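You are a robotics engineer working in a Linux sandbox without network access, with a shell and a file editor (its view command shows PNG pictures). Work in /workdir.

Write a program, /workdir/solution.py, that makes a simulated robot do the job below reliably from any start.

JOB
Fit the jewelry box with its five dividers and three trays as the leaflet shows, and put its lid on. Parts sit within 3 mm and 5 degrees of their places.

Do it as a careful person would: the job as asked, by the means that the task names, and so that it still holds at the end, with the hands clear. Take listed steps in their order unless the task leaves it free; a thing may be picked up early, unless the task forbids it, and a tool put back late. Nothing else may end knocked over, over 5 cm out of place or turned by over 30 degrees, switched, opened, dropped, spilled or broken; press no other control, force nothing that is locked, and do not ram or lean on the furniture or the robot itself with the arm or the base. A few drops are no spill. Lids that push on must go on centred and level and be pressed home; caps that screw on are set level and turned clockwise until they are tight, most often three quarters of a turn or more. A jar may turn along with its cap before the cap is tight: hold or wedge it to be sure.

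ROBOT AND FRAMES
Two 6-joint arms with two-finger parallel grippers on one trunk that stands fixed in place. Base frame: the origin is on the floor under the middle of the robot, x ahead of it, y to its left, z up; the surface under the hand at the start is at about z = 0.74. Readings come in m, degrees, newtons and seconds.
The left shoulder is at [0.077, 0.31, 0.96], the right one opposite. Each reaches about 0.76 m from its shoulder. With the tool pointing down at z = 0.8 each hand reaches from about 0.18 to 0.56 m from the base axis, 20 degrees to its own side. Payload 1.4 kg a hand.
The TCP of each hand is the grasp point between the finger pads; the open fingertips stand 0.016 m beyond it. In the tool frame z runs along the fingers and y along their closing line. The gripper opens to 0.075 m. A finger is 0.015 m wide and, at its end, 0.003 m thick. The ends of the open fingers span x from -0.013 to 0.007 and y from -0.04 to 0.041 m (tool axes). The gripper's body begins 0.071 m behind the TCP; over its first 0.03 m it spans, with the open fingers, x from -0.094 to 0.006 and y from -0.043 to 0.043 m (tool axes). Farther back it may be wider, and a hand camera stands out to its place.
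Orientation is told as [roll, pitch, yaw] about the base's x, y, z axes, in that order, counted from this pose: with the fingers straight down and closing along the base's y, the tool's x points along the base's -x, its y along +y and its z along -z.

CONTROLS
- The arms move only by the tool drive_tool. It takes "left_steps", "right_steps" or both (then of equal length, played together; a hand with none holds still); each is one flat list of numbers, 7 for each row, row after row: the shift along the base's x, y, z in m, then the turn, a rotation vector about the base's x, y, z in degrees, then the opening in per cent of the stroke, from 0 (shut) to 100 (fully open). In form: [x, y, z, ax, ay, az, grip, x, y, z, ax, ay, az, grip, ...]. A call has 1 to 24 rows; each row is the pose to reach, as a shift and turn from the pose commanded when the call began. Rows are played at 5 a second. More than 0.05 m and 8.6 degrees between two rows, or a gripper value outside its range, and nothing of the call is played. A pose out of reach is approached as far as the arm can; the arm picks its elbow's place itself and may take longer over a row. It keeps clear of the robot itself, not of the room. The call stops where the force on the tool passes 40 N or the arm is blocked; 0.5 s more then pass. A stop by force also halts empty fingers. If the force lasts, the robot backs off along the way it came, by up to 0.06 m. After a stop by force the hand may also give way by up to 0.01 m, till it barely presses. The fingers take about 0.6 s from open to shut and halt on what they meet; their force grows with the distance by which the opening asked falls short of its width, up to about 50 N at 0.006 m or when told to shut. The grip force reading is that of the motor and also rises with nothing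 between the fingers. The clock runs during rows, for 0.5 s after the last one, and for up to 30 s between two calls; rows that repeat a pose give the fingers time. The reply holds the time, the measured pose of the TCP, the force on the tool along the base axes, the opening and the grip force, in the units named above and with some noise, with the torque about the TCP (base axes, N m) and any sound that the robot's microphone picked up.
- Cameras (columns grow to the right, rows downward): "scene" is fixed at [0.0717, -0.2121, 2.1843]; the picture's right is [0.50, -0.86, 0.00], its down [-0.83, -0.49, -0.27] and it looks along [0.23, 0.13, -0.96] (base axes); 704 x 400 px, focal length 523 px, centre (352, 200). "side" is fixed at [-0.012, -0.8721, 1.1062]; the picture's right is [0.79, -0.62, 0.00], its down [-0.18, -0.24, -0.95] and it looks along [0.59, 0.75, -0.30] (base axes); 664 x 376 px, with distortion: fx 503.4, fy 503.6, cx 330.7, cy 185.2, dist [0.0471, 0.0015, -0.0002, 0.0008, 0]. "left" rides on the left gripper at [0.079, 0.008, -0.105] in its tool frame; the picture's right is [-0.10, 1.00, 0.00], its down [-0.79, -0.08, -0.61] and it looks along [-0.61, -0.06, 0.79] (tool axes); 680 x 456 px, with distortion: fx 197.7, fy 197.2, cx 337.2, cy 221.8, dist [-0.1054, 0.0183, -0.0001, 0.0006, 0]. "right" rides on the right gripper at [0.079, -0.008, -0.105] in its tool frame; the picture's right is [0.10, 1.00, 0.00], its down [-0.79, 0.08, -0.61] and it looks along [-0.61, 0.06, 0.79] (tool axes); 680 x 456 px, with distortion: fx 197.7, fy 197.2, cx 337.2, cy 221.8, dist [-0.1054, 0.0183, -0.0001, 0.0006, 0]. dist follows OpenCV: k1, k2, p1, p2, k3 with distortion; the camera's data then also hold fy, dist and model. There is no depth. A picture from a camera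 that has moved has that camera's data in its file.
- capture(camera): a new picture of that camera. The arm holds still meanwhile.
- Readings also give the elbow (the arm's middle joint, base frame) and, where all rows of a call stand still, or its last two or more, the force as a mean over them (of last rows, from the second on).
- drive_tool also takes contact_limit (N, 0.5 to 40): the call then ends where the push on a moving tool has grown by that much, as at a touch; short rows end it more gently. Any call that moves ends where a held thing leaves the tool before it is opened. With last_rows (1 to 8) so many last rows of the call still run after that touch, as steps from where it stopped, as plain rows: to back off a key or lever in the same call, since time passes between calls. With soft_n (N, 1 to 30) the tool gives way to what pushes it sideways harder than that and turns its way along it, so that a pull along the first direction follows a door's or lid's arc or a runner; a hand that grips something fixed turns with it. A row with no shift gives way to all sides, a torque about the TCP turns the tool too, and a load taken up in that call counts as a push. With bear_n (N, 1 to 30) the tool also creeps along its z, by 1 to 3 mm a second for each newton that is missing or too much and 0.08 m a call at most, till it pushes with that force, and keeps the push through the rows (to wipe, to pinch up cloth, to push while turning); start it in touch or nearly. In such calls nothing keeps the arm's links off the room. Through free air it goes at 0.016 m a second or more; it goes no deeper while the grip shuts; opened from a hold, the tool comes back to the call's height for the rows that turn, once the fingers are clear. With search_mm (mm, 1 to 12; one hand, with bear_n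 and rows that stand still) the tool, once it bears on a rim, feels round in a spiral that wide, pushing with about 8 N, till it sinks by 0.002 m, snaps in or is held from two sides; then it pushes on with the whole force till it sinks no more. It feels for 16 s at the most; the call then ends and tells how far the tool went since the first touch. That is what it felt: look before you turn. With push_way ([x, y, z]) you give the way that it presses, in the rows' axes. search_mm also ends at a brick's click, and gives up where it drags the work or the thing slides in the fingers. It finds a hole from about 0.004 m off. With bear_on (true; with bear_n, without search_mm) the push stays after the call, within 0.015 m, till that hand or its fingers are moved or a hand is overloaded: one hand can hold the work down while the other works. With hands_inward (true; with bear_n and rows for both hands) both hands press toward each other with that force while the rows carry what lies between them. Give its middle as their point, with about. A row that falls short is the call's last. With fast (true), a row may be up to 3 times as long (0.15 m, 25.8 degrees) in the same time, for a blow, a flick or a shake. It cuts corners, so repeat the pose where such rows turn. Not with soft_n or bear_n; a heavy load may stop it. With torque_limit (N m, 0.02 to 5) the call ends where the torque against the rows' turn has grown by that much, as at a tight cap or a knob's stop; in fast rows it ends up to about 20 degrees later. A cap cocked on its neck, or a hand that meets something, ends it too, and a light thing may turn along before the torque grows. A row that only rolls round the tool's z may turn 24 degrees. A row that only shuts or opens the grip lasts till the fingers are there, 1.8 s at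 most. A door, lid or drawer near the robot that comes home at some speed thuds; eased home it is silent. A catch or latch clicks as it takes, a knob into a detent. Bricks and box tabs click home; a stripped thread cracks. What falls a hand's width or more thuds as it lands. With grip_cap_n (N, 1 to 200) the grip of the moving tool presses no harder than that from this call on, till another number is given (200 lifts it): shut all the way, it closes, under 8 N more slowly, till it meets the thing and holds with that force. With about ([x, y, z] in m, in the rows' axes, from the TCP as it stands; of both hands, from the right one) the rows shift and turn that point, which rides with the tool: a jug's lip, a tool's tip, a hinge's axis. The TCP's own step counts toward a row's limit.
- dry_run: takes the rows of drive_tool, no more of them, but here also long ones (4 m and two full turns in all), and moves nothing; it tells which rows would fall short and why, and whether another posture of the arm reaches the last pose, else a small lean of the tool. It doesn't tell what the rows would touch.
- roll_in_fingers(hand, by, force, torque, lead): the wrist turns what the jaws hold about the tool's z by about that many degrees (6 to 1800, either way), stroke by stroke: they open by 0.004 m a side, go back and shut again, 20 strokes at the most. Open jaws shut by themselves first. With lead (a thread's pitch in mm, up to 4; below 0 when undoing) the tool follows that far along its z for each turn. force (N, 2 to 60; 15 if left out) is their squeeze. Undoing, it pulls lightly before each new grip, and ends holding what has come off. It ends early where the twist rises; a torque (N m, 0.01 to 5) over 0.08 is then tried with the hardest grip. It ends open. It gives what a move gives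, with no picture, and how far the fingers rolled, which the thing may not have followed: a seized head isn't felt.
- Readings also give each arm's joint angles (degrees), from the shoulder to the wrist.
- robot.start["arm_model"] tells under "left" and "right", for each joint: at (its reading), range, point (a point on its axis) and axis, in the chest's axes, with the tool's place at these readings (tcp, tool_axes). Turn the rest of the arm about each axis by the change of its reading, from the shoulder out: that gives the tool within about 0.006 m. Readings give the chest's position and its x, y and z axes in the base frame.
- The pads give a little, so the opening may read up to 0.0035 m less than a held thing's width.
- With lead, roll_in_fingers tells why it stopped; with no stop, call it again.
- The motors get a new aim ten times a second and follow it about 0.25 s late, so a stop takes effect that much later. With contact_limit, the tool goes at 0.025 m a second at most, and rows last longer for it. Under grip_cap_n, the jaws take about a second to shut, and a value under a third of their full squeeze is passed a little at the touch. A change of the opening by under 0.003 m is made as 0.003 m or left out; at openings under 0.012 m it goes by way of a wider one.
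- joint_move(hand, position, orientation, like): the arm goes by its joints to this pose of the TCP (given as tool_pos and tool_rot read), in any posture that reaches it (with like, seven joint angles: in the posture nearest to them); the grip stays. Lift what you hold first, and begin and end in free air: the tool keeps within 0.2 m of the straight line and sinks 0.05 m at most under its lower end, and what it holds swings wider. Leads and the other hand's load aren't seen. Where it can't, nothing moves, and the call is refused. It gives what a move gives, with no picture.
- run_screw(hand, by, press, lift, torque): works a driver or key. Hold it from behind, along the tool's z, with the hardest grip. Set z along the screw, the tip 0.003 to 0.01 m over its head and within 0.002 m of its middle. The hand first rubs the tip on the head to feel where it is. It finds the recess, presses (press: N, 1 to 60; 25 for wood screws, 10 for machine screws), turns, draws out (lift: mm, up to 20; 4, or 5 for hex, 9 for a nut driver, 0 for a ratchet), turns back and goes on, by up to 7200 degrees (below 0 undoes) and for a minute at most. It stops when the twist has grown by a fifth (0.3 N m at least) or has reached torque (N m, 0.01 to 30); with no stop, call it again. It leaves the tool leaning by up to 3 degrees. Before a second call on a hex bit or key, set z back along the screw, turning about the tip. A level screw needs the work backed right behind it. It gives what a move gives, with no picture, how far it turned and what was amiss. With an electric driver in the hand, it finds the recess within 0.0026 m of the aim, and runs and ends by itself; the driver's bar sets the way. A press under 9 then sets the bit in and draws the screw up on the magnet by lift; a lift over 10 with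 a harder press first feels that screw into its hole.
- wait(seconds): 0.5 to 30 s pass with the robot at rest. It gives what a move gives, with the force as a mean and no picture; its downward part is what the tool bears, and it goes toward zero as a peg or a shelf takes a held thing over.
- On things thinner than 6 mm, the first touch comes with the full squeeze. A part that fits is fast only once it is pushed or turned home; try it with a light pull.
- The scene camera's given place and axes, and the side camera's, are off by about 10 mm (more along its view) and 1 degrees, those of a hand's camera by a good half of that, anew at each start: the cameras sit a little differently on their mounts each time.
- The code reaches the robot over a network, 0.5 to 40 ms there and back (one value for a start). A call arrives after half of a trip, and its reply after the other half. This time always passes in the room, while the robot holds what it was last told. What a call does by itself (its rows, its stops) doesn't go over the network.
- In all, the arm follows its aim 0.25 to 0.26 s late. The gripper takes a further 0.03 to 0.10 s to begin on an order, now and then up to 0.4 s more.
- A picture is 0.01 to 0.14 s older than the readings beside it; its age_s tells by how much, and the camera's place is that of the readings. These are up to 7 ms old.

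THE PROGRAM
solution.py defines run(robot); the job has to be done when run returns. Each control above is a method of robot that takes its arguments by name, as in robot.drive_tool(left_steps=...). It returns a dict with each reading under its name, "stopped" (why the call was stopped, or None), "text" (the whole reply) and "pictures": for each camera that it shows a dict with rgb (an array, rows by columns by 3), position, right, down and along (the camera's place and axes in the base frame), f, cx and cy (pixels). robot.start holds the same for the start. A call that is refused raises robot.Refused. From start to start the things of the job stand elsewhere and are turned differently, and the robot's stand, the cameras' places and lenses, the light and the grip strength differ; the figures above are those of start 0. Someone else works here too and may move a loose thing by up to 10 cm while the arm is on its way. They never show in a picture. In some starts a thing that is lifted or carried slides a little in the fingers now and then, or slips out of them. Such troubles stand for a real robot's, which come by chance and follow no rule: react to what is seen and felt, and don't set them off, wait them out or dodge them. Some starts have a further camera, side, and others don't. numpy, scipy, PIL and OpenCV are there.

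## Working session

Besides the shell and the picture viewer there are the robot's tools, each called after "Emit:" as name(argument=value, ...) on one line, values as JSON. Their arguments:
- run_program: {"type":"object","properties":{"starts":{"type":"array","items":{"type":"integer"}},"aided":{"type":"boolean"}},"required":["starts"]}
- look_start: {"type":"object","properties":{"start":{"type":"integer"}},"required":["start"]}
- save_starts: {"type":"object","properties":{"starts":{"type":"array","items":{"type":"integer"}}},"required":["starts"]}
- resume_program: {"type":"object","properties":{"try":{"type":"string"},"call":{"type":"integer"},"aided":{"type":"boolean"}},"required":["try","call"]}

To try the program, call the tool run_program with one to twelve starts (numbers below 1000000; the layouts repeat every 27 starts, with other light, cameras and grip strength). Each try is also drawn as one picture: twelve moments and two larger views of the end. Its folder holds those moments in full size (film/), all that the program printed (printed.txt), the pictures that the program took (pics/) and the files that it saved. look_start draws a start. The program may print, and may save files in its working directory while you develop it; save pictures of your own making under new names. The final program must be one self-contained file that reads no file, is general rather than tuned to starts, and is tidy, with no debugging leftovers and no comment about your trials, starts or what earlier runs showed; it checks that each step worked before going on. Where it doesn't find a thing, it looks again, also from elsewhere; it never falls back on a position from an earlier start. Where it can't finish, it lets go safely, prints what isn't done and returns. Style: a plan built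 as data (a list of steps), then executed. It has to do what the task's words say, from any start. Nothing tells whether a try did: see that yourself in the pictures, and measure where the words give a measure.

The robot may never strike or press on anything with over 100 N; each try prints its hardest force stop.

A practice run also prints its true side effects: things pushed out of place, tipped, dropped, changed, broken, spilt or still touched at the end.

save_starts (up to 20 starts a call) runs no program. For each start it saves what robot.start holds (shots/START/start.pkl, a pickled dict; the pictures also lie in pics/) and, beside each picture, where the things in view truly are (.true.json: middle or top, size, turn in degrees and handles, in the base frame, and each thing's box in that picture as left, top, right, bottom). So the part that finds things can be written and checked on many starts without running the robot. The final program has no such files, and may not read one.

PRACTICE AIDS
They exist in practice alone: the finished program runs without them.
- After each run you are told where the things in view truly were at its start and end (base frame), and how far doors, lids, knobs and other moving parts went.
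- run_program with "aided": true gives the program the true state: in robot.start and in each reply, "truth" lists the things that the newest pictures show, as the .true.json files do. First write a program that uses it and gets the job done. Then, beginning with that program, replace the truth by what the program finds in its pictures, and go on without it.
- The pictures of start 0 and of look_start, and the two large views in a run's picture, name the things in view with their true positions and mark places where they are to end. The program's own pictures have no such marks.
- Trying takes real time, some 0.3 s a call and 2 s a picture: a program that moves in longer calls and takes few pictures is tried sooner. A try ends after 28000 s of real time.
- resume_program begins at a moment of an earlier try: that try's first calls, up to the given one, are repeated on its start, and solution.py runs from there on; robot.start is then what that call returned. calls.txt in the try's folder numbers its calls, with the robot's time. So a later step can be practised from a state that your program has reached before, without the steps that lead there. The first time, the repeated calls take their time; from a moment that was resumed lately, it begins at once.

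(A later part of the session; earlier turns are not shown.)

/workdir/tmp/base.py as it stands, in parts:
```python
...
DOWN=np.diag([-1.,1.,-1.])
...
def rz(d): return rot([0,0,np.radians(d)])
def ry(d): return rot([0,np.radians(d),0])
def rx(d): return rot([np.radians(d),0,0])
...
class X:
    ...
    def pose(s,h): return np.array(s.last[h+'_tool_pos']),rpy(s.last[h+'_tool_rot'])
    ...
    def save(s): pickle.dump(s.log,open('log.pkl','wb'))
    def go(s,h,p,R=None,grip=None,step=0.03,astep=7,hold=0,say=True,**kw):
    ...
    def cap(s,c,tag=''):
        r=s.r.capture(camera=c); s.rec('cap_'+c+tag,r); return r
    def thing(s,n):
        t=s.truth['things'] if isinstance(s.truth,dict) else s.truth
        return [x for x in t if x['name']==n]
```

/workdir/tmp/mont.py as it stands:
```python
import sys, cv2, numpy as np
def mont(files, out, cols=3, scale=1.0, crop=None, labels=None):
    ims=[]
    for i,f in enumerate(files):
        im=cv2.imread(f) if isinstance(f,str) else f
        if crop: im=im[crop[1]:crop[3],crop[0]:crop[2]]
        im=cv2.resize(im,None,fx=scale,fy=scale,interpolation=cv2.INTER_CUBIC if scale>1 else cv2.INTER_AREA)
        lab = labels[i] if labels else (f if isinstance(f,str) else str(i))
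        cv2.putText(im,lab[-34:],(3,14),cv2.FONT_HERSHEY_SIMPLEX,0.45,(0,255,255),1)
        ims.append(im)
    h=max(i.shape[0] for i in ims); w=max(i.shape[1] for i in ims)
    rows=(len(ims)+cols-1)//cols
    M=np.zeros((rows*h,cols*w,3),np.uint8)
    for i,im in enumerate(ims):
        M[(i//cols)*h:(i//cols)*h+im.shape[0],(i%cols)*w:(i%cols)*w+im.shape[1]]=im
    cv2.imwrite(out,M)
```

Emit:
run_program(starts=[0], aided=true)

```text
start 0: the program ran to its end; ended at 36 s after 38 calls; force stops 0; side effects: none; picture: runs/004_start0/film.png
truly, at the start (base frame, m): jewelry box middle [0.486, -0.009, 0.771], turned -102.0 degrees; long divider middle [0.557, 0.311, 0.763], turned -97.0 degrees; long divider middle [0.604, 0.306, 0.763], turned -97.0 degrees; short divider middle [0.414, 0.328, 0.763], turned -97.0 degrees; short divider middle [0.461, 0.322, 0.763], turned -97.0 degrees; short divider middle [0.509, 0.317, 0.763], turned -97.0 degrees; red-lined tray middle [0.432, -0.477, 0.756], turned -172.0 degrees; green-lined tray middle [0.54, -0.197, 0.758], turned -105.0 degrees; blue-lined tray middle [0.392, -0.286, 0.758], turned -50.0 degrees; jewelry box lid middle [0.648, -0.368, 0.766], turned 12.0 degrees; tray board middle [0.52, -0.313, 0.744], turned -87.0 degrees; divider board middle [0.533, 0.314, 0.749], turned -97.0 degrees
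truly, at the end (base frame, m): jewelry box middle [0.486, -0.009, 0.771], turned -102.0 degrees; long divider middle [0.557, 0.311, 0.763], turned -97.0 degrees; long divider middle [0.604, 0.306, 0.763], turned -97.0 degrees; short divider middle [0.414, 0.328, 0.763], turned -97.0 degrees; short divider middle [0.461, 0.322, 0.763], turned -97.0 degrees; short divider middle [0.509, 0.317, 0.763], turned -97.0 degrees; red-lined tray middle [0.432, -0.477, 0.756], turned -172.0 degrees; green-lined tray middle [0.54, -0.197, 0.758], turned -105.0 degrees; blue-lined tray middle [0.392, -0.286, 0.758], turned -50.0 degrees; jewelry box lid middle [0.648, -0.368, 0.766], turned 12.0 degrees; tray board middle [0.52, -0.313, 0.744], turned -87.0 degrees; divider board middle [0.533, 0.314, 0.749], turned -97.0 degrees
ght_torque', 'right_gripper_width', 'right_grasp_force', 'right_joint angles', 'right_elbow', "right joints allow a turn about the tool's z of", 'chest position', 'chest axes', 'truth', 'pictures'])
taken
dict_keys(['stopped', 'text', 'taken', 'truth', 'pictures'])
t5.0 left cmd [0.45 0.31 0.9 ] err mm [-1.5  1.2  0.1] deg [-0.2 -0.1 -0.8] F [-2.6, -0.2, 0.1] w 0.0751 stop None
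t6.2 left cmd [0.48 0.32 0.82] err mm [-4.8 -1.4  3. ] deg [-0.2  0.7  0.3] F [-3.9, 0.0, 0.1] w 0.0751 stop None
t7.4 left cmd [0.53 0.32 0.82] err mm [-6.4  0.7 -2.3] deg [0.1 1.9 0.2] F [2.0, -0.4, -1.4] w 0.0751 stop None
t10.6 left cmd [0.5  0.32 0.83] err mm [ 0.  -1.2 -3. ] deg [-0.7 -0.1  1.7] F [2.6, -0.2, -0.1] w 0.0751 stop None
t11.8 left cmd [0.5  0.26 0.81] err mm [-0.6 -0.2  1.8] deg [-0.5  0.2 -0.8] F [-2.8, 0.1, 0.6] w 0.0751 stop None
t13.8 left cmd [0.45 0.15 0.9 ] err mm [ 1.3  0.3 -2.6] deg [-0.5 -0.2 -0.7] F [-0.2, 0.0, -0.7] w 0.0751 stop None
t15.8 left cmd [0.47 0.   0.87] err mm [ 5.6 19.9  3.6] deg [-3.  -2.8 10. ] F [-1.4, 1.4, -0.6] w 0.0751 stop None
t16.8 left cmd [ 0.47 -0.02  0.84] err mm [ 4.7 20.9  6.1] deg [-3.1 -2.8  8.7] F [-1.0, 0.9, -0.6] w 0.0751 stop None
t17.6 left cmd [0.46 0.02 0.86] err mm [ 13.9 -18.  -14. ] deg [ -0.4  -4.6 -76.2] F [0.4, 0.3, -0.4] w 0.0751 stop None
t18.6 left cmd [0.48 0.02 0.84] err mm [ -7.3  -2.8 -18.4] deg [ 12.1  -0.3 -74.7] F [2.8, -2.2, -0.8] w 0.0751 stop None
t20.4 left cmd [0.56 0.08 0.98] err mm [  4.3  -6.9 -16.9] deg [ 30.  -11.8 -67.1] F [0.3, 0.0, -1.3] w 0.0751 stop None
t23.4 left cmd [0.35 0.35 1.  ] err mm [  5.4  -8.9 -15.2] deg [  0.7  -0.8 -74.7] F [1.6, -0.6, 0.4] w 0.0751 stop None
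t25.9 right cmd [ 0.42 -0.29  0.86] err mm [-2.9 -0.7  0.6] deg [0.4 0.2 1. ] F [-1.3, 1.0, 0.2] w 0.0751 stop None
t26.9 right cmd [ 0.42 -0.29  0.8 ] err mm [-5.7  0.   4. ] deg [0.3 1.  0.4] F [-0.6, -0.2, 0.8] w 0.0751 stop None
t28.7 right cmd [ 0.45 -0.45  0.82] err mm [ 5.1 -1.1  1. ] deg [-0.4 -1.2 -0.8] F [-3.5, 0.6, 0.1] w 0.0751 stop None
t30.2 right cmd [ 0.52 -0.37  0.84] err mm [ 3.1 -1.5 -0.5] deg [ 0.  -1.1  0.7] F [-3.7, 0.4, 0.1] w 0.0751 stop None
t31.9 right cmd [ 0.63 -0.37  0.83] err mm [-7.5 -2.7 -4.2] deg [-0.5  2.3  0.3] F [0.4, -0.3, 0.2] w 0.0751 stop None
t34.2 right cmd [ 0.4  -0.37  0.95] err mm [ 3.9  0.4 -2.8] deg [ 0.5 -0.9 -0.4] F [1.4, -0.2, -0.6] w 0.0751 stop None
t36.0 right cmd [ 0.4  -0.37  0.95] err mm [-1.1 -0.2 -2.1] deg [ 0.3 -0.  -0.1] F [2.4, -0.1, 0.2] w 0.0 stop None
```

```bash
cd /workdir; ls runs/004_start0 runs/004_start0/pics | head -70; head -c 2500 runs/004_start0/printed.txt; python3 - <<'EOF'
import pickle
L=pickle.load(open('runs/004_start0/log.pkl','rb'))
for t,r,c in L:
    if t=='go':
        ls=[l for l in r['text'].split('\n') if not any(l.startswith(p) for p in('left_','right_','chest','time_s'))]
        print(r['time_s'],r.get('left_joint angles'),ls, list(r['pictures']))
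EOF
```

```text
runs/004_start0:
calls.txt
film
film.png
log.pkl
pics
printed.txt
solution.py

runs/004_start0/pics:
000_left.json
000_left.png
000_right.json
000_right.png
000_scene.json
000_scene.png
000_side.json
000_side.png
002_scene.json
002_scene.png
004_left.json
004_left.png
006_left.json
006_left.png
008_left.json
008_left.png
011_left.json
011_left.png
013_left.json
013_left.png
015_left.json
015_left.png
018_left.json
018_left.png
020_left.json
020_left.png
022_left.json
022_left.png
024_left.json
024_left.png
026_left.json
026_left.png
030_right.json
030_right.png
032_right.json
032_right.png
035_right.json
035_right.png
037_right.json
037_right.png
039_right.json
039_right.png
043_right.json
043_right.png
[{'name': 'jewelry box', 'centre': [0.486, -0.009, 0.771], 'size': [0.2, 0.14, 0.062], 'yaw': -102.0, 'tilt': 0, 'foot_top_z': [0.74, 0.802]}, {'name': 'long divider', 'centre': [0.557, 0.311, 0.763], 'size': [0.183, 0.006, 0.028], 'yaw': -97.0, 'tilt': 0, 'foot_top_z': [0.749, 0.777]}, {'name': 'lo
t2.6 right cmd [ 0.25 -0.45  1.  ] err mm [-1.4 -0.1  1.1] deg [-0.3  0.6 -1.3] F [-2.6, 0.1, -0.9] w 0.0751 stop None
time_s: 2.6
left_tool_pos: [0.2688, 0.4521, 1.0036]
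left_tool_rot: [0.2, 0.5, 0.5]
left_force: [0.0, 0.7, -0.2]
left_torque: [0.0, -0.02, 0.0]
left_gripper_width: 0.0751
left_grasp_force: 0.0
left_joint angles: [-30.8, 5.5, 0.0, 93.6, 81.3, 90.4, -30.3]
left_elbow: [0.099, 0.323, 1.223]
right_tool_pos: [0.2486, -0.4501, 1.0011]
right_tool_rot: [0.3, 0.4, -0.9]
right_force: [-2.6, 0.1, -0.9]
right_torque: [0.0, 0.01, 0.0]
right_gripper_width: 0.0751
right_grasp_force: 0.1
right_joint angles: [-33.0, 1.6, 0.0, 98.3, 80.6, 89.9, -32.2]
right_elbow: [0.0831, -0.315, 1.2241]
right joints allow a turn about the tool's z of: [160.0, -80.0]
chest position: [0.0, -0.0001, 0.9599]
chest axes: [[1.0, 0.0, 0.0], [0.0, 1.0, 0.0], [0.0, 0.0, 1.0]]
dict_keys(['stopped', 'text', 'time_s', 'left_tool_pos', 'left_tool_rot', 'left_force', 'left_torque', 'left_gripper_width', 'left_grasp_force', 'left_joint angles', 'left_elbow', 'right_tool_pos', 'right_tool_rot', 'right_force', 'right_torque', 'right_gripper_width', 'right_grasp_force', 'right_joint angles', 'right_elbow', "right joints allow a turn about the tool's z of", 'chest position', 'chest axes', 'truth', 'pictures'])
taken
dict_keys(['stopped', 'text', 'taken', 'truth', 'pictures'])
t5.0 left cmd [0.45 0.31 0.9 ] err mm [-1.5  1.2  0.1] deg [-0.2 -0.1 -0.8] F [-2.6, -0.2, 0.1] w 0.0751 stop None
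t6.2 left cmd [0.48 0.32 0.82] err mm [-4.8 -1.4  3. ] deg [-0.2  0.7  0.3] F [-3.9, 0.0, 0.1] w 0.0751 stop None
t7.4 left cmd [0.53 0.32 0.82] err mm [-6.4  0.7 -2.3] deg [0.1 1.9 0.2] F [2.0, -0.4, -1.4] w 0.0751 stop None
t10.6 left cmd [0.5  0.32 0.83] err mm [ 0.  -1.2 -3. ] deg [-0.7 -0.1  1.7] F [2.6, -0.2, -0.1] w 0.0751 stop None
t11.8 left cmd [0.5  0.26 0.81] err mm [-0.6 -0.2  1.8] deg [-0.5  0.2 -0.8] F [-2.8, 0.1, 0.6] w 0.0751 stop None
t13.8 left cmd [0.45 0.15 0.9 ] err mm [ 1.3  0.3 -2.6] deg [-0.5 -0.2 -0.7] F [-0.2, 0.0, -0.7] w 0.0751 stop None
t15.8 left cmd [0.47 0.   0.87] err mm [ 5.6 19.9  3.6] deg [-3.  -2.8 10. ] F [-1.4, 1.4, -0.6] w 0.0751 stop None
t16.8 left cmd [ 0.47 -0.02  0.82.6 [-30.8, 5.5, 0.0, 93.6, 81.3, 90.4, -30.3] ["right joints allow a turn about the tool's z of: [160.0, -80.0]"] []
5.0 [-1.5, 37.8, 0.0, 72.4, 69.7, 89.8, -2.3] ["left joints allow a turn about the tool's z of: [120.0, -120.0]"] []
6.2 [-2.4, 49.2, 0.0, 70.5, 60.9, 89.8, -2.2] ["left joints allow a turn about the tool's z of: [120.0, -120.0]"] []
7.4 [-2.5, 46.8, 0.0, 75.1, 45.0, 89.6, -2.3] ["left joints allow a turn about the tool's z of: [120.0, -120.0]"] []
10.6 [3.0, 43.9, 0.0, 78.9, 57.1, 89.3, -85.3] ["left joints allow a turn about the tool's z of: [30.0, -210.0]"] []
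11.8 [10.7, 46.4, 0.0, 78.1, 55.6, 89.5, -80.1] ["left joints allow a turn about the tool's z of: [30.0, -200.0]"] []
13.8 [23.5, 44.2, 0.0, 62.1, 73.3, 89.6, -27.2] ["left joints allow a turn about the tool's z of: [90.0, -150.0]"] []
15.8 [37.8, 67.5, 0.0, 23.8, 84.7, 89.7, -52.2] ['left hand out of reach, approached as far as the arm can: row 7 (row 7: joint 4 at its end (1 is at the shoulder); short by 0.011 m and 3.0 degrees)', "left joints allow a turn about the tool's z of: [60.0, 0.0]"] []
16.8 [39.6, 73.7, 0.0, 17.8, 84.3, 89.7, -51.7] ["left joints allow a turn about the tool's z of: [60.0, 0.0]"] []
17.6 [39.4, 74.2, 0.0, 16.7, 84.8, 89.7, -48.8] ['left hand out of reach, approached as far as the arm can: row 1 (row 1: joint 4 at its end (1 is at the shoulder); short by 0.002 m and 3.0 degrees)', "left joints allow a turn about the tool's z of: [70.0, 0.0]"] []
18.6 [39.4, 60.4, 0.0, 50.1, 62.9, 93.8, -48.4] ["left joints allow a turn about the tool's z of: [70.0, -170.0]"] []
20.4 [29.7, 48.0, 0.0, 45.0, 61.3, 94.4, -65.8] ["left joints allow a turn about the tool's z of: [50.0, -30.0]"] []
23.4 [0.3, 6.6, 0.0, 96.5, 75.9, 90.1, -74.4] ["left joints allow a turn about the tool's z of: [40.0, -200.0]"] []
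25.9 [0.2, 6.6, 0.0, 96.5, 76.2, 90.1, -74.9] ["right joints allow a turn about the tool's z of: [120.0, -120.0]"] []
26.9 [0.2, 6.6, 0.0, 96.5, 76.2, 90.1, -74.9] ["right joints allow a turn about the tool's z of: [120.0, -120.0]"] []
28.7 [0.2, 6.5, 0.0, 96.5, 76.2, 90.1, -74.9] ["right joints allow a turn about the tool's z of: [140.0, -100.0]"] []
30.2 [0.2, 6.5, 0.0, 96.5, 76.2, 90.1, -74.9] ["right joints allow a turn about the tool's z of: [130.0, -110.0]"] []
31.9 [0.2, 6.5, 0.0, 96.5, 76.2, 90.0, -74.9] ["right joints allow a turn about the tool's z of: [120.0, -110.0]"] []
34.2 [0.2, 6.5, 0.0, 96.5, 76.2, 90.0, -74.9] ["right joints allow a turn about the tool's z of: [130.0, -110.0]"] []
36.0 [0.2, 6.5, 0.0, 96.5, 76.2, 90.0, -74.9] ["right joints allow a turn about the tool's z of: [130.0, -110.0]"] []
```

```bash
cd /workdir; python3 -c "
import sys; sys.path.insert(0,'tmp')
from mont import *
d='runs/004_start0/pics/'
mont([d+f'{i:03d}_left.png' for i in (4,6,8,11,13,15)],'tmp/a.png',2,1.5,(20,0,660,340))
mont([d+f'{i:03d}_left.png' for i in (18,20,24,26)],'tmp/b.png',2,1.5,(20,0,660,400))
mont([d+f'{i:03d}_right.png' for i in (30,32,35,37,39,43)],'tmp/c.png',2,1.5,(20,0,660,340))
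"
```

```text
(no output)
```

View /workdir/tmp/a.png

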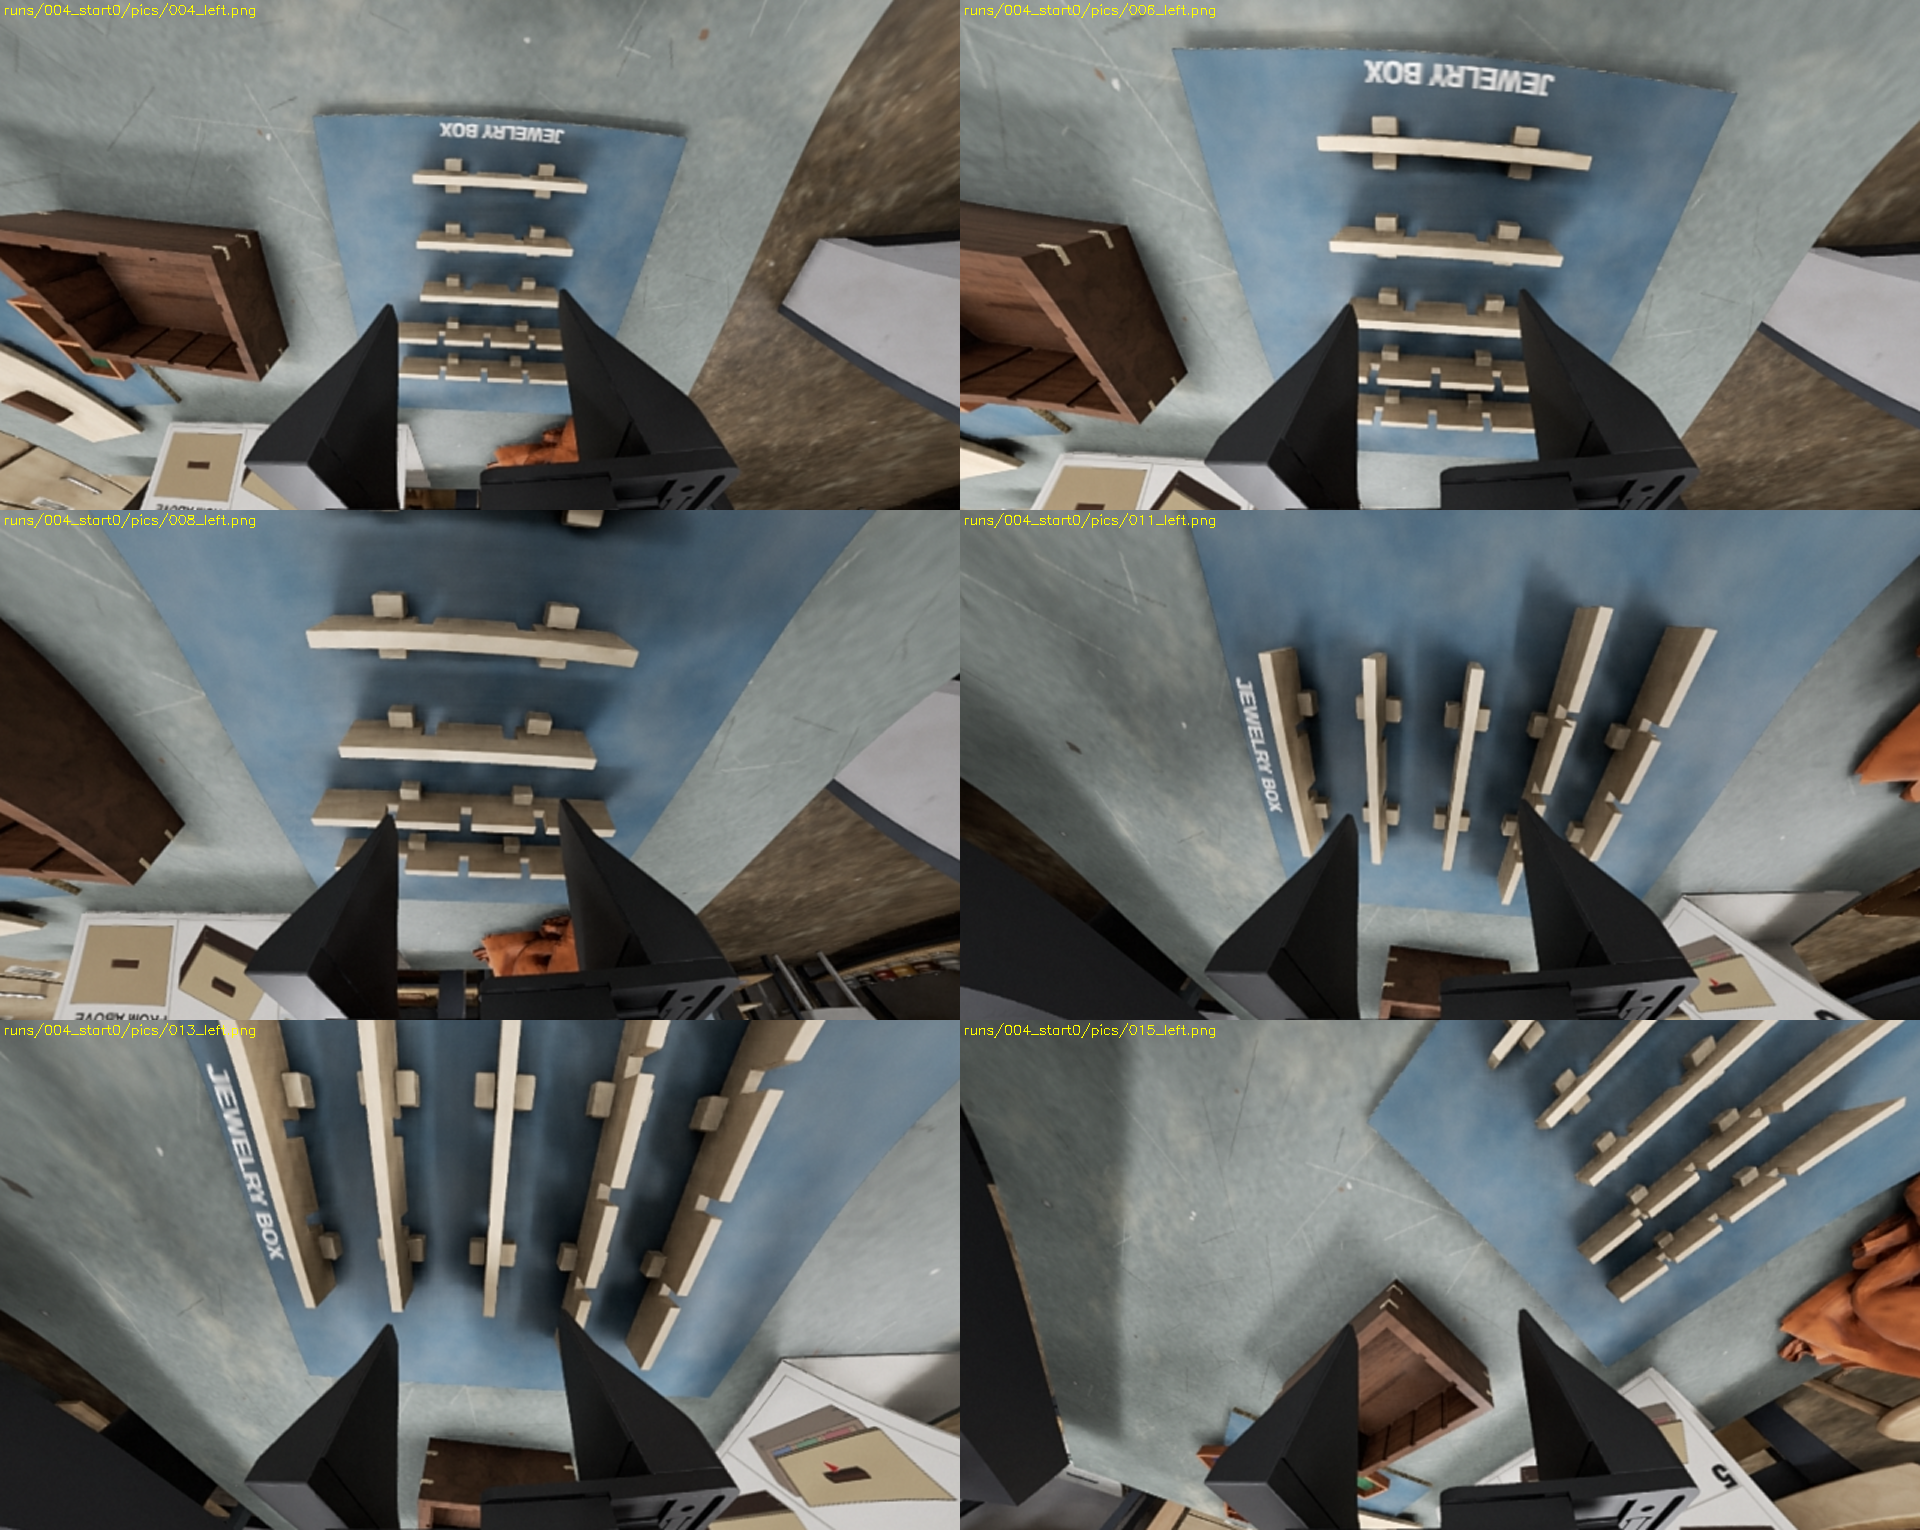

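View /workdir/tmp/b.png

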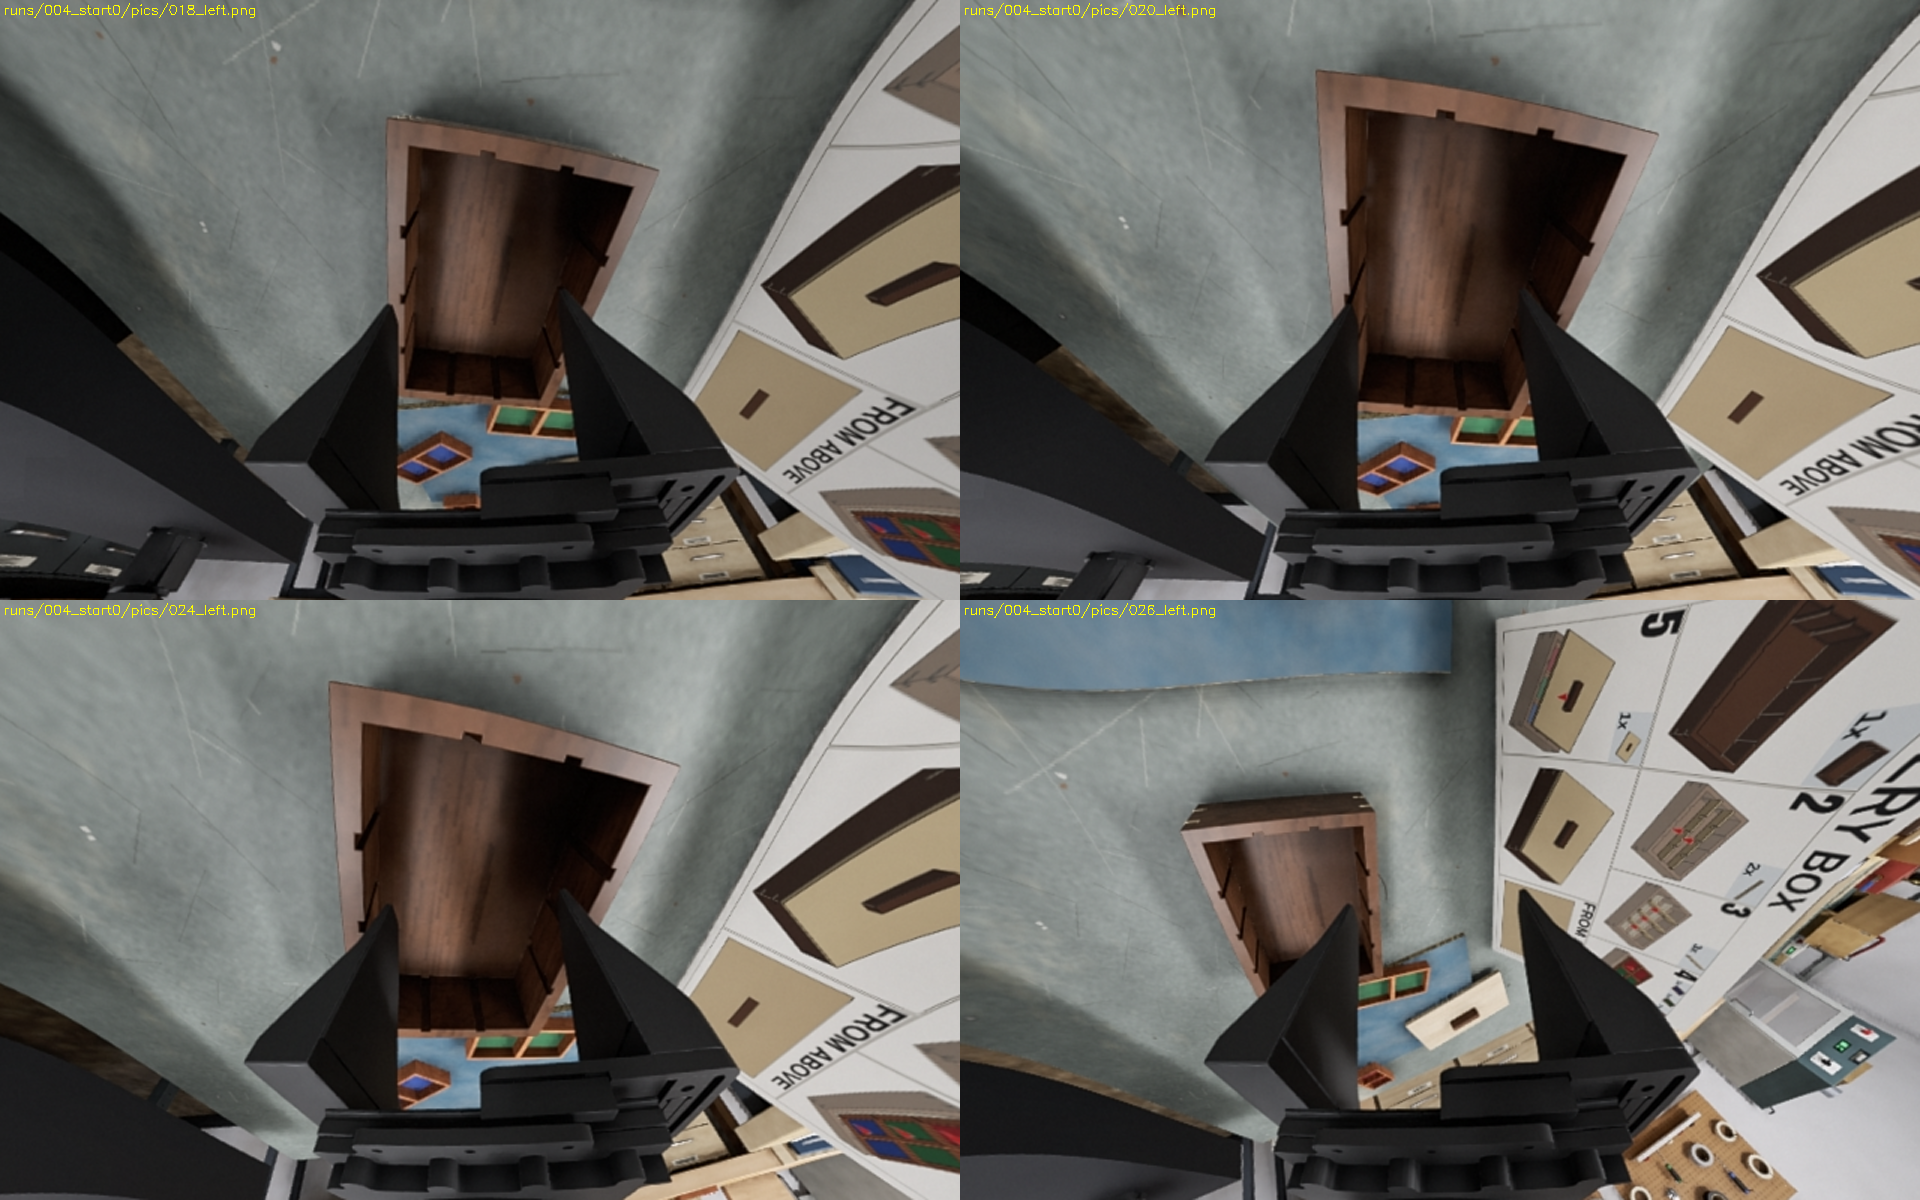

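View /workdir/tmp/c.png

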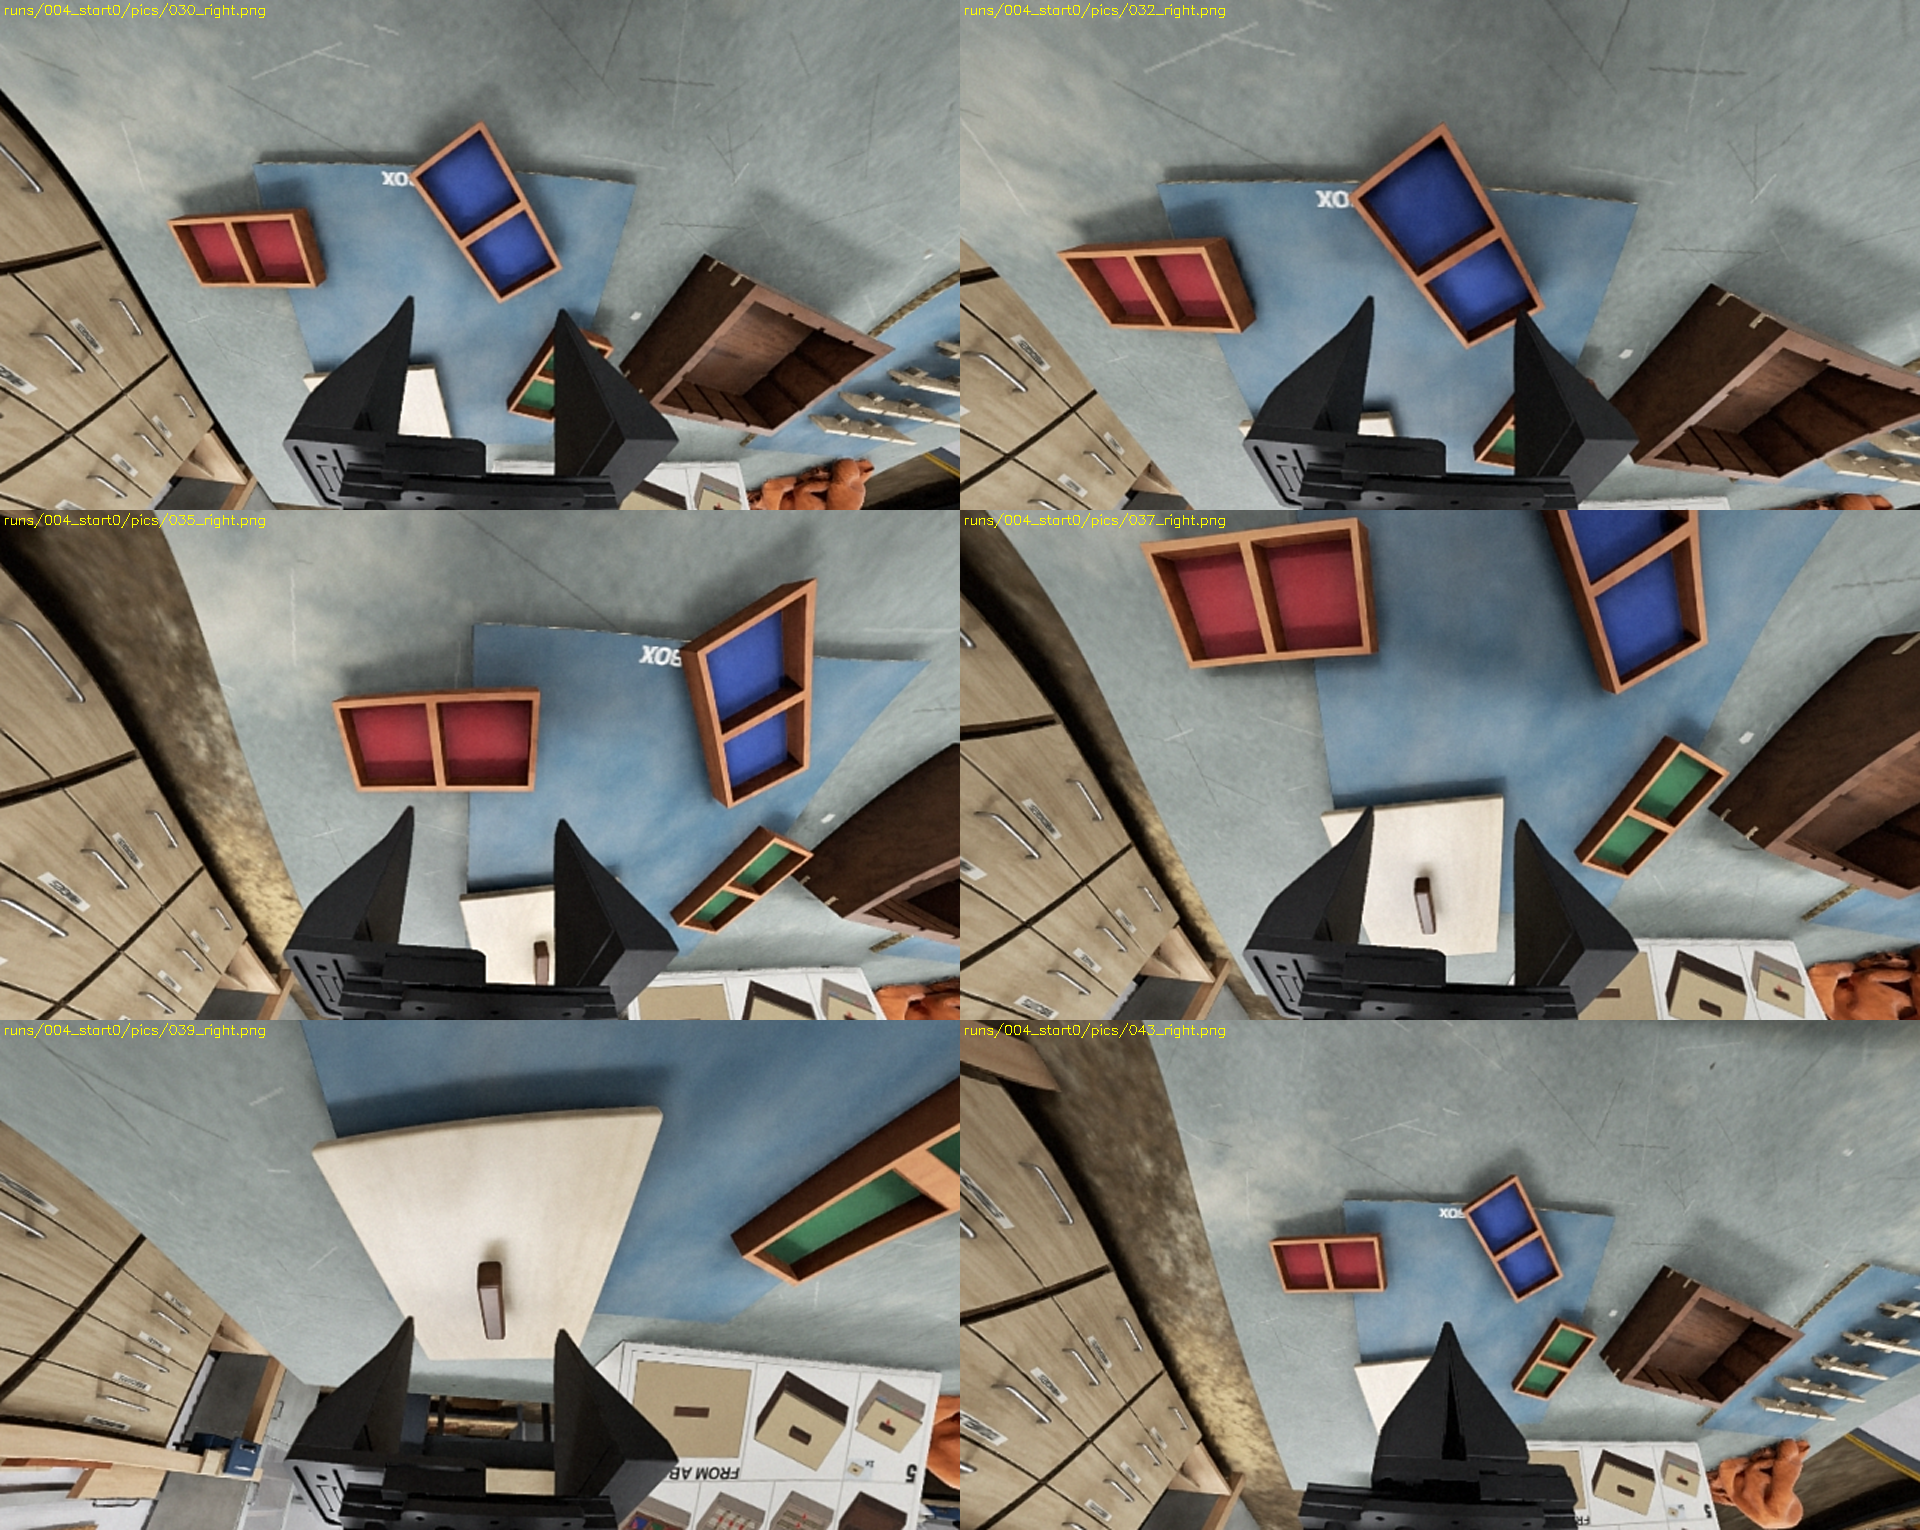

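```bash
cd /workdir
cat tmp/base.py > solution.py; cat >> solution.py <<'EOF'
def run(robot):
    x=X(robot)
    b=x.thing('jewelry box')[0]; c=np.array(b['centre']); ex=rz(b['yaw'])[:,0]; ey=rz(b['yaw'])[:,1]
    r=x.go('right',[0.25,-0.45,1.0])
    p=c-0.065*ey-0.02*ex; R=rz(b['yaw'])@DOWN
    x.go('left',[p[0],p[1],0.86],R,grip=50); x.cap('left')
    x.go('left',[p[0],p[1],0.795],R,step=0.01); x.cap('left')
    r=x.go('left',[p[0],p[1],0.795],R,grip=0,hold=3); x.cap('left'); print(r['text'])
    for k in range(1,4):
        x.go('left',[p[0]-0.035*k,p[1]+0.02*k,0.797],R,step=0.01); r=x.cap('scene'); print([t for t in r['truth'] if t['name']=='jewelry box'])
    r=x.go('left',x.cmd['left'][0]+[0,0,0.03],R,step=0.01,hold=3);r=x.cap('scene'); print([t for t in r['truth'] if t['name']=='jewelry box']); x.cap('side')
    r=x.go('left',x.cmd['left'][0]-[0,0,0.032],R,step=0.01,hold=3)
    x.go('left',x.cmd['left'][0],R,grip=50,hold=3)
    x.go('left',x.cmd['left'][0]+[0,0,0.08],R); x.cap('left')
    p=x.cmd['left'][0]
    x.go('left',p+[0.06,0,-0.02],DOWN,grip=100); x.cap('left')
    x.go('left',p+[0.1,0,-0.04],DOWN); x.cap('left')
    x.go('left',p+[0.1,0,0],DOWN)
    # push board
    x.go('left',[0.5,0.5,0.85],DOWN,grip=0)
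    x.go('left',[0.5,0.5,0.759],DOWN,step=0.01); x.cap('left')
    x.go('left',[0.5,0.42,0.759],DOWN,step=0.005,contact_limit=15); r=x.cap('scene'); print([t for t in r['truth'] if t['name']=='divider board'])
    x.cmd['left']=x.pose('left')
    x.go('left',[0.45,0.48,0.9],DOWN)
    # lid
    l=x.thing('jewelry box lid')[0]; c=np.array(l['centre']); R=rz(l['yaw'])@ry(-32)@DOWN
    x.go('right',[c[0],c[1],0.83],R,grip=60); x.cap('right')
    x.go('right',[c[0],c[1],0.778],R,step=0.01); x.cap('right')
    r=x.go('right',[c[0],c[1],0.778],R,grip=0,hold=3); x.cap('right'); print(r['text'])
    x.go('right',[c[0]-0.02,c[1],0.83],R,step=0.01); x.cap('right')
    x.go('right',[0.45,-0.3,0.98],ry(-32)@DOWN); x.cap('right'); x.cap('side')
    x.go('left',[0.40,0.1,0.88],rz(-80)@ry(-35)@DOWN,grip=100); x.cap('left')
    x.go('right',[0.42,-0.15,1.0],rx(50)@ry(-32)@DOWN); x.cap('right'); x.cap('side'); x.cap('left')
    x.go('right',[0.45,-0.3,0.98],ry(-32)@DOWN)
    x.save()
EOF
```

```text
(no output)
```

Emit:
run_program(starts=[0], aided=true)

```text
start 0: the program ran to its end; ended at 58 s after 49 calls; force stops 0; side effects: jewelry lid is still touched; picture: runs/005_start0/film.png
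truly, at the start (base frame, m): jewelry box middle [0.486, -0.009, 0.771], turned -102.0 degrees; long divider middle [0.557, 0.311, 0.763], turned -97.0 degrees; long divider middle [0.604, 0.306, 0.763], turned -97.0 degrees; short divider middle [0.414, 0.328, 0.763], turned -97.0 degrees; short divider middle [0.461, 0.322, 0.763], turned -97.0 degrees; short divider middle [0.509, 0.317, 0.763], turned -97.0 degrees; red-lined tray middle [0.432, -0.477, 0.756], turned -172.0 degrees; green-lined tray middle [0.54, -0.197, 0.758], turned -105.0 degrees; blue-lined tray middle [0.392, -0.286, 0.758], turned -50.0 degrees; jewelry box lid middle [0.648, -0.368, 0.766], turned 12.0 degrees; tray board middle [0.52, -0.313, 0.744], turned -87.0 degrees; divider board middle [0.533, 0.314, 0.749], turned -97.0 degrees
truly, at the end (base frame, m): jewelry box middle [0.379, 0.049, 0.771], turned -98.0 degrees; long divider middle [0.562, 0.278, 0.763], turned -94.0 degrees; long divider middle [0.61, 0.275, 0.763], turned -94.0 degrees; short divider middle [0.418, 0.289, 0.763], turned -94.0 degrees; short divider middle [0.466, 0.285, 0.763], turned -94.0 degrees; short divider middle [0.514, 0.281, 0.763], turned -94.0 degrees; red-lined tray middle [0.432, -0.477, 0.756], turned -172.0 degrees; green-lined tray middle [0.54, -0.197, 0.758], turned -105.0 degrees; blue-lined tray middle [0.392, -0.286, 0.758], turned -50.0 degrees; jewelry box lid middle [0.447, -0.295, 0.96], turned 1.0 degrees; tray board middle [0.52, -0.313, 0.744], turned -87.0 degrees; divider board middle [0.538, 0.279, 0.749], turned -94.0 degrees; jewelry box leaflet middle [0.82, -0.02, 0.873], turned -90.0 degrees
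r mm [ 2.5214 -3.0772 -2.6   ] deg [-0.2 -0.8  0.2] F [0.9, 0.4, -0.9] w 0.0747 stop None
t30.8 left cmd [0.5  0.5  0.85] err mm [20.4  3.6  0.2] deg [ 2.5 -5.6  0.7] F [-0.2, -0.7, -0.7] w 0.0 stop None
t33.5 left cmd [0.5   0.5   0.759] err mm [-2.1 -5.1  1.9] deg [0.3 0.1 0.3] F [-4.1, -1.6, 0.5] w 0.0 stop None
t37.5 left cmd [0.5   0.42  0.759] err mm [-3.   7.4 -1.1] deg [ 3.   0.3 -1.4] F [2.7, 4.9, 0.6] w 0.0 stop None
[{'name': 'divider board', 'centre': [0.538, 0.28, 0.749], 'size': [0.28, 0.32, 0.019], 'yaw': -94.0, 'tilt': 0, 'foot_top_z': [0.74, 0.759]}]
t39.3 left cmd [0.45 0.48 0.9 ] err mm [  2.4 -12.6  -1.7] deg [-2.4 -0.3  1.7] F [0.2, 0.1, -0.9] w 0.0 stop None
t42.9 right cmd [ 0.648 -0.368  0.83 ] err mm [ 1.2 -3.8  1. ] deg [-0.8 -0.5  0.3] F [-2.9, 0.0, 0.5] w 0.0451 stop None
t44.7 right cmd [ 0.648 -0.368  0.778] err mm [-2.2 -1.5  6. ] deg [-0.5  0.1  0.1] F [-1.5, -1.0, 10.8] w 0.0448 stop None
t46.3 right cmd [ 0.648 -0.368  0.778] err mm [ 3.4 -1.4  6.1] deg [-0.5 -1.   0.2] F [0.9, -0.7, 9.1] w 0.0137 stop None
time_s: 46.3
left_tool_pos: [0.451, 0.4665, 0.8997]
left_tool_rot: [-2.6, 0.0, 1.7]
left_force: [2.9, 1.7, -0.6]
left_mean force: [2.94, 0.9, 0.14]
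left_torque: [0.01, 0.0, -0.02]
left_gripper_width: 0.0
left_grasp_force: 35.1
left_joint angles: [-22.0, 48.5, 0.0, 54.1, 78.2, 87.5, -20.3]
left_elbow: [0.2619, 0.381, 1.1351]
right_tool_pos: [0.6514, -0.3694, 0.7841]
right_tool_rot: [-0.9, -32.9, 12.7]
right_force: [0.9, -0.7, 9.1]
right_mean force: [-0.09, -0.21, 8.25]
right_torque: [-0.11, 0.19, -0.04]
right_gripper_width: 0.0137
right_grasp_force: 49.4
right_joint angles: [-8.3, 65.6, 0.0, 51.4, 31.6, 79.6, -17.8]
right_elbow: [0.3178, -0.3382, 1.069]
right joints allow a turn about the tool's z of: [140.0, -100.0]
chest position: [-0.0002, 0.0, 0.9599]
chest axes: [[1.0, 0.0, 0.0002], [0.0, 1.0, -0.0001], [-0.0002, 0.0001, 1.0]]
t48.1 right cmd [ 0.628 -0.368  0.83 ] err mm [-1.7 -0.3 -6.6] deg [-0.3  0.6 -0. ] F [3.2, -0.8, -2.6] w 0.0137 stop None
t50.5 right cmd [ 0.45 -0.3   0.98] err mm [ 1.1  1.6 -3.3] deg [0.3 0.1 0.9] F [2.5, 0.1, -2.2] w 0.0137 stop None
t53.8 left cmd [0.4  0.1  0.88] err mm [ -2.6 -11.8   0.7] deg [-0.1  3.7 -0. ] F [-1.9, 0.7, 0.4] w 0.0751 stop None
t56.0 right cmd [ 0.42 -0.15  1.  ] err mm [ -4.1  -7.  -11.1] deg [-3.2  2.3 -0.5] F [2.0, -0.1, -2.0] w 0.0137 stop None
t58.3 right cmd [ 0.45 -0.3   0.98] err mm [-3.7  4.2 -0.8] deg [ 1.5  0.6 -0.3] F [-1.7, 0.4, -4.1] w 0.0137 stop None
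```

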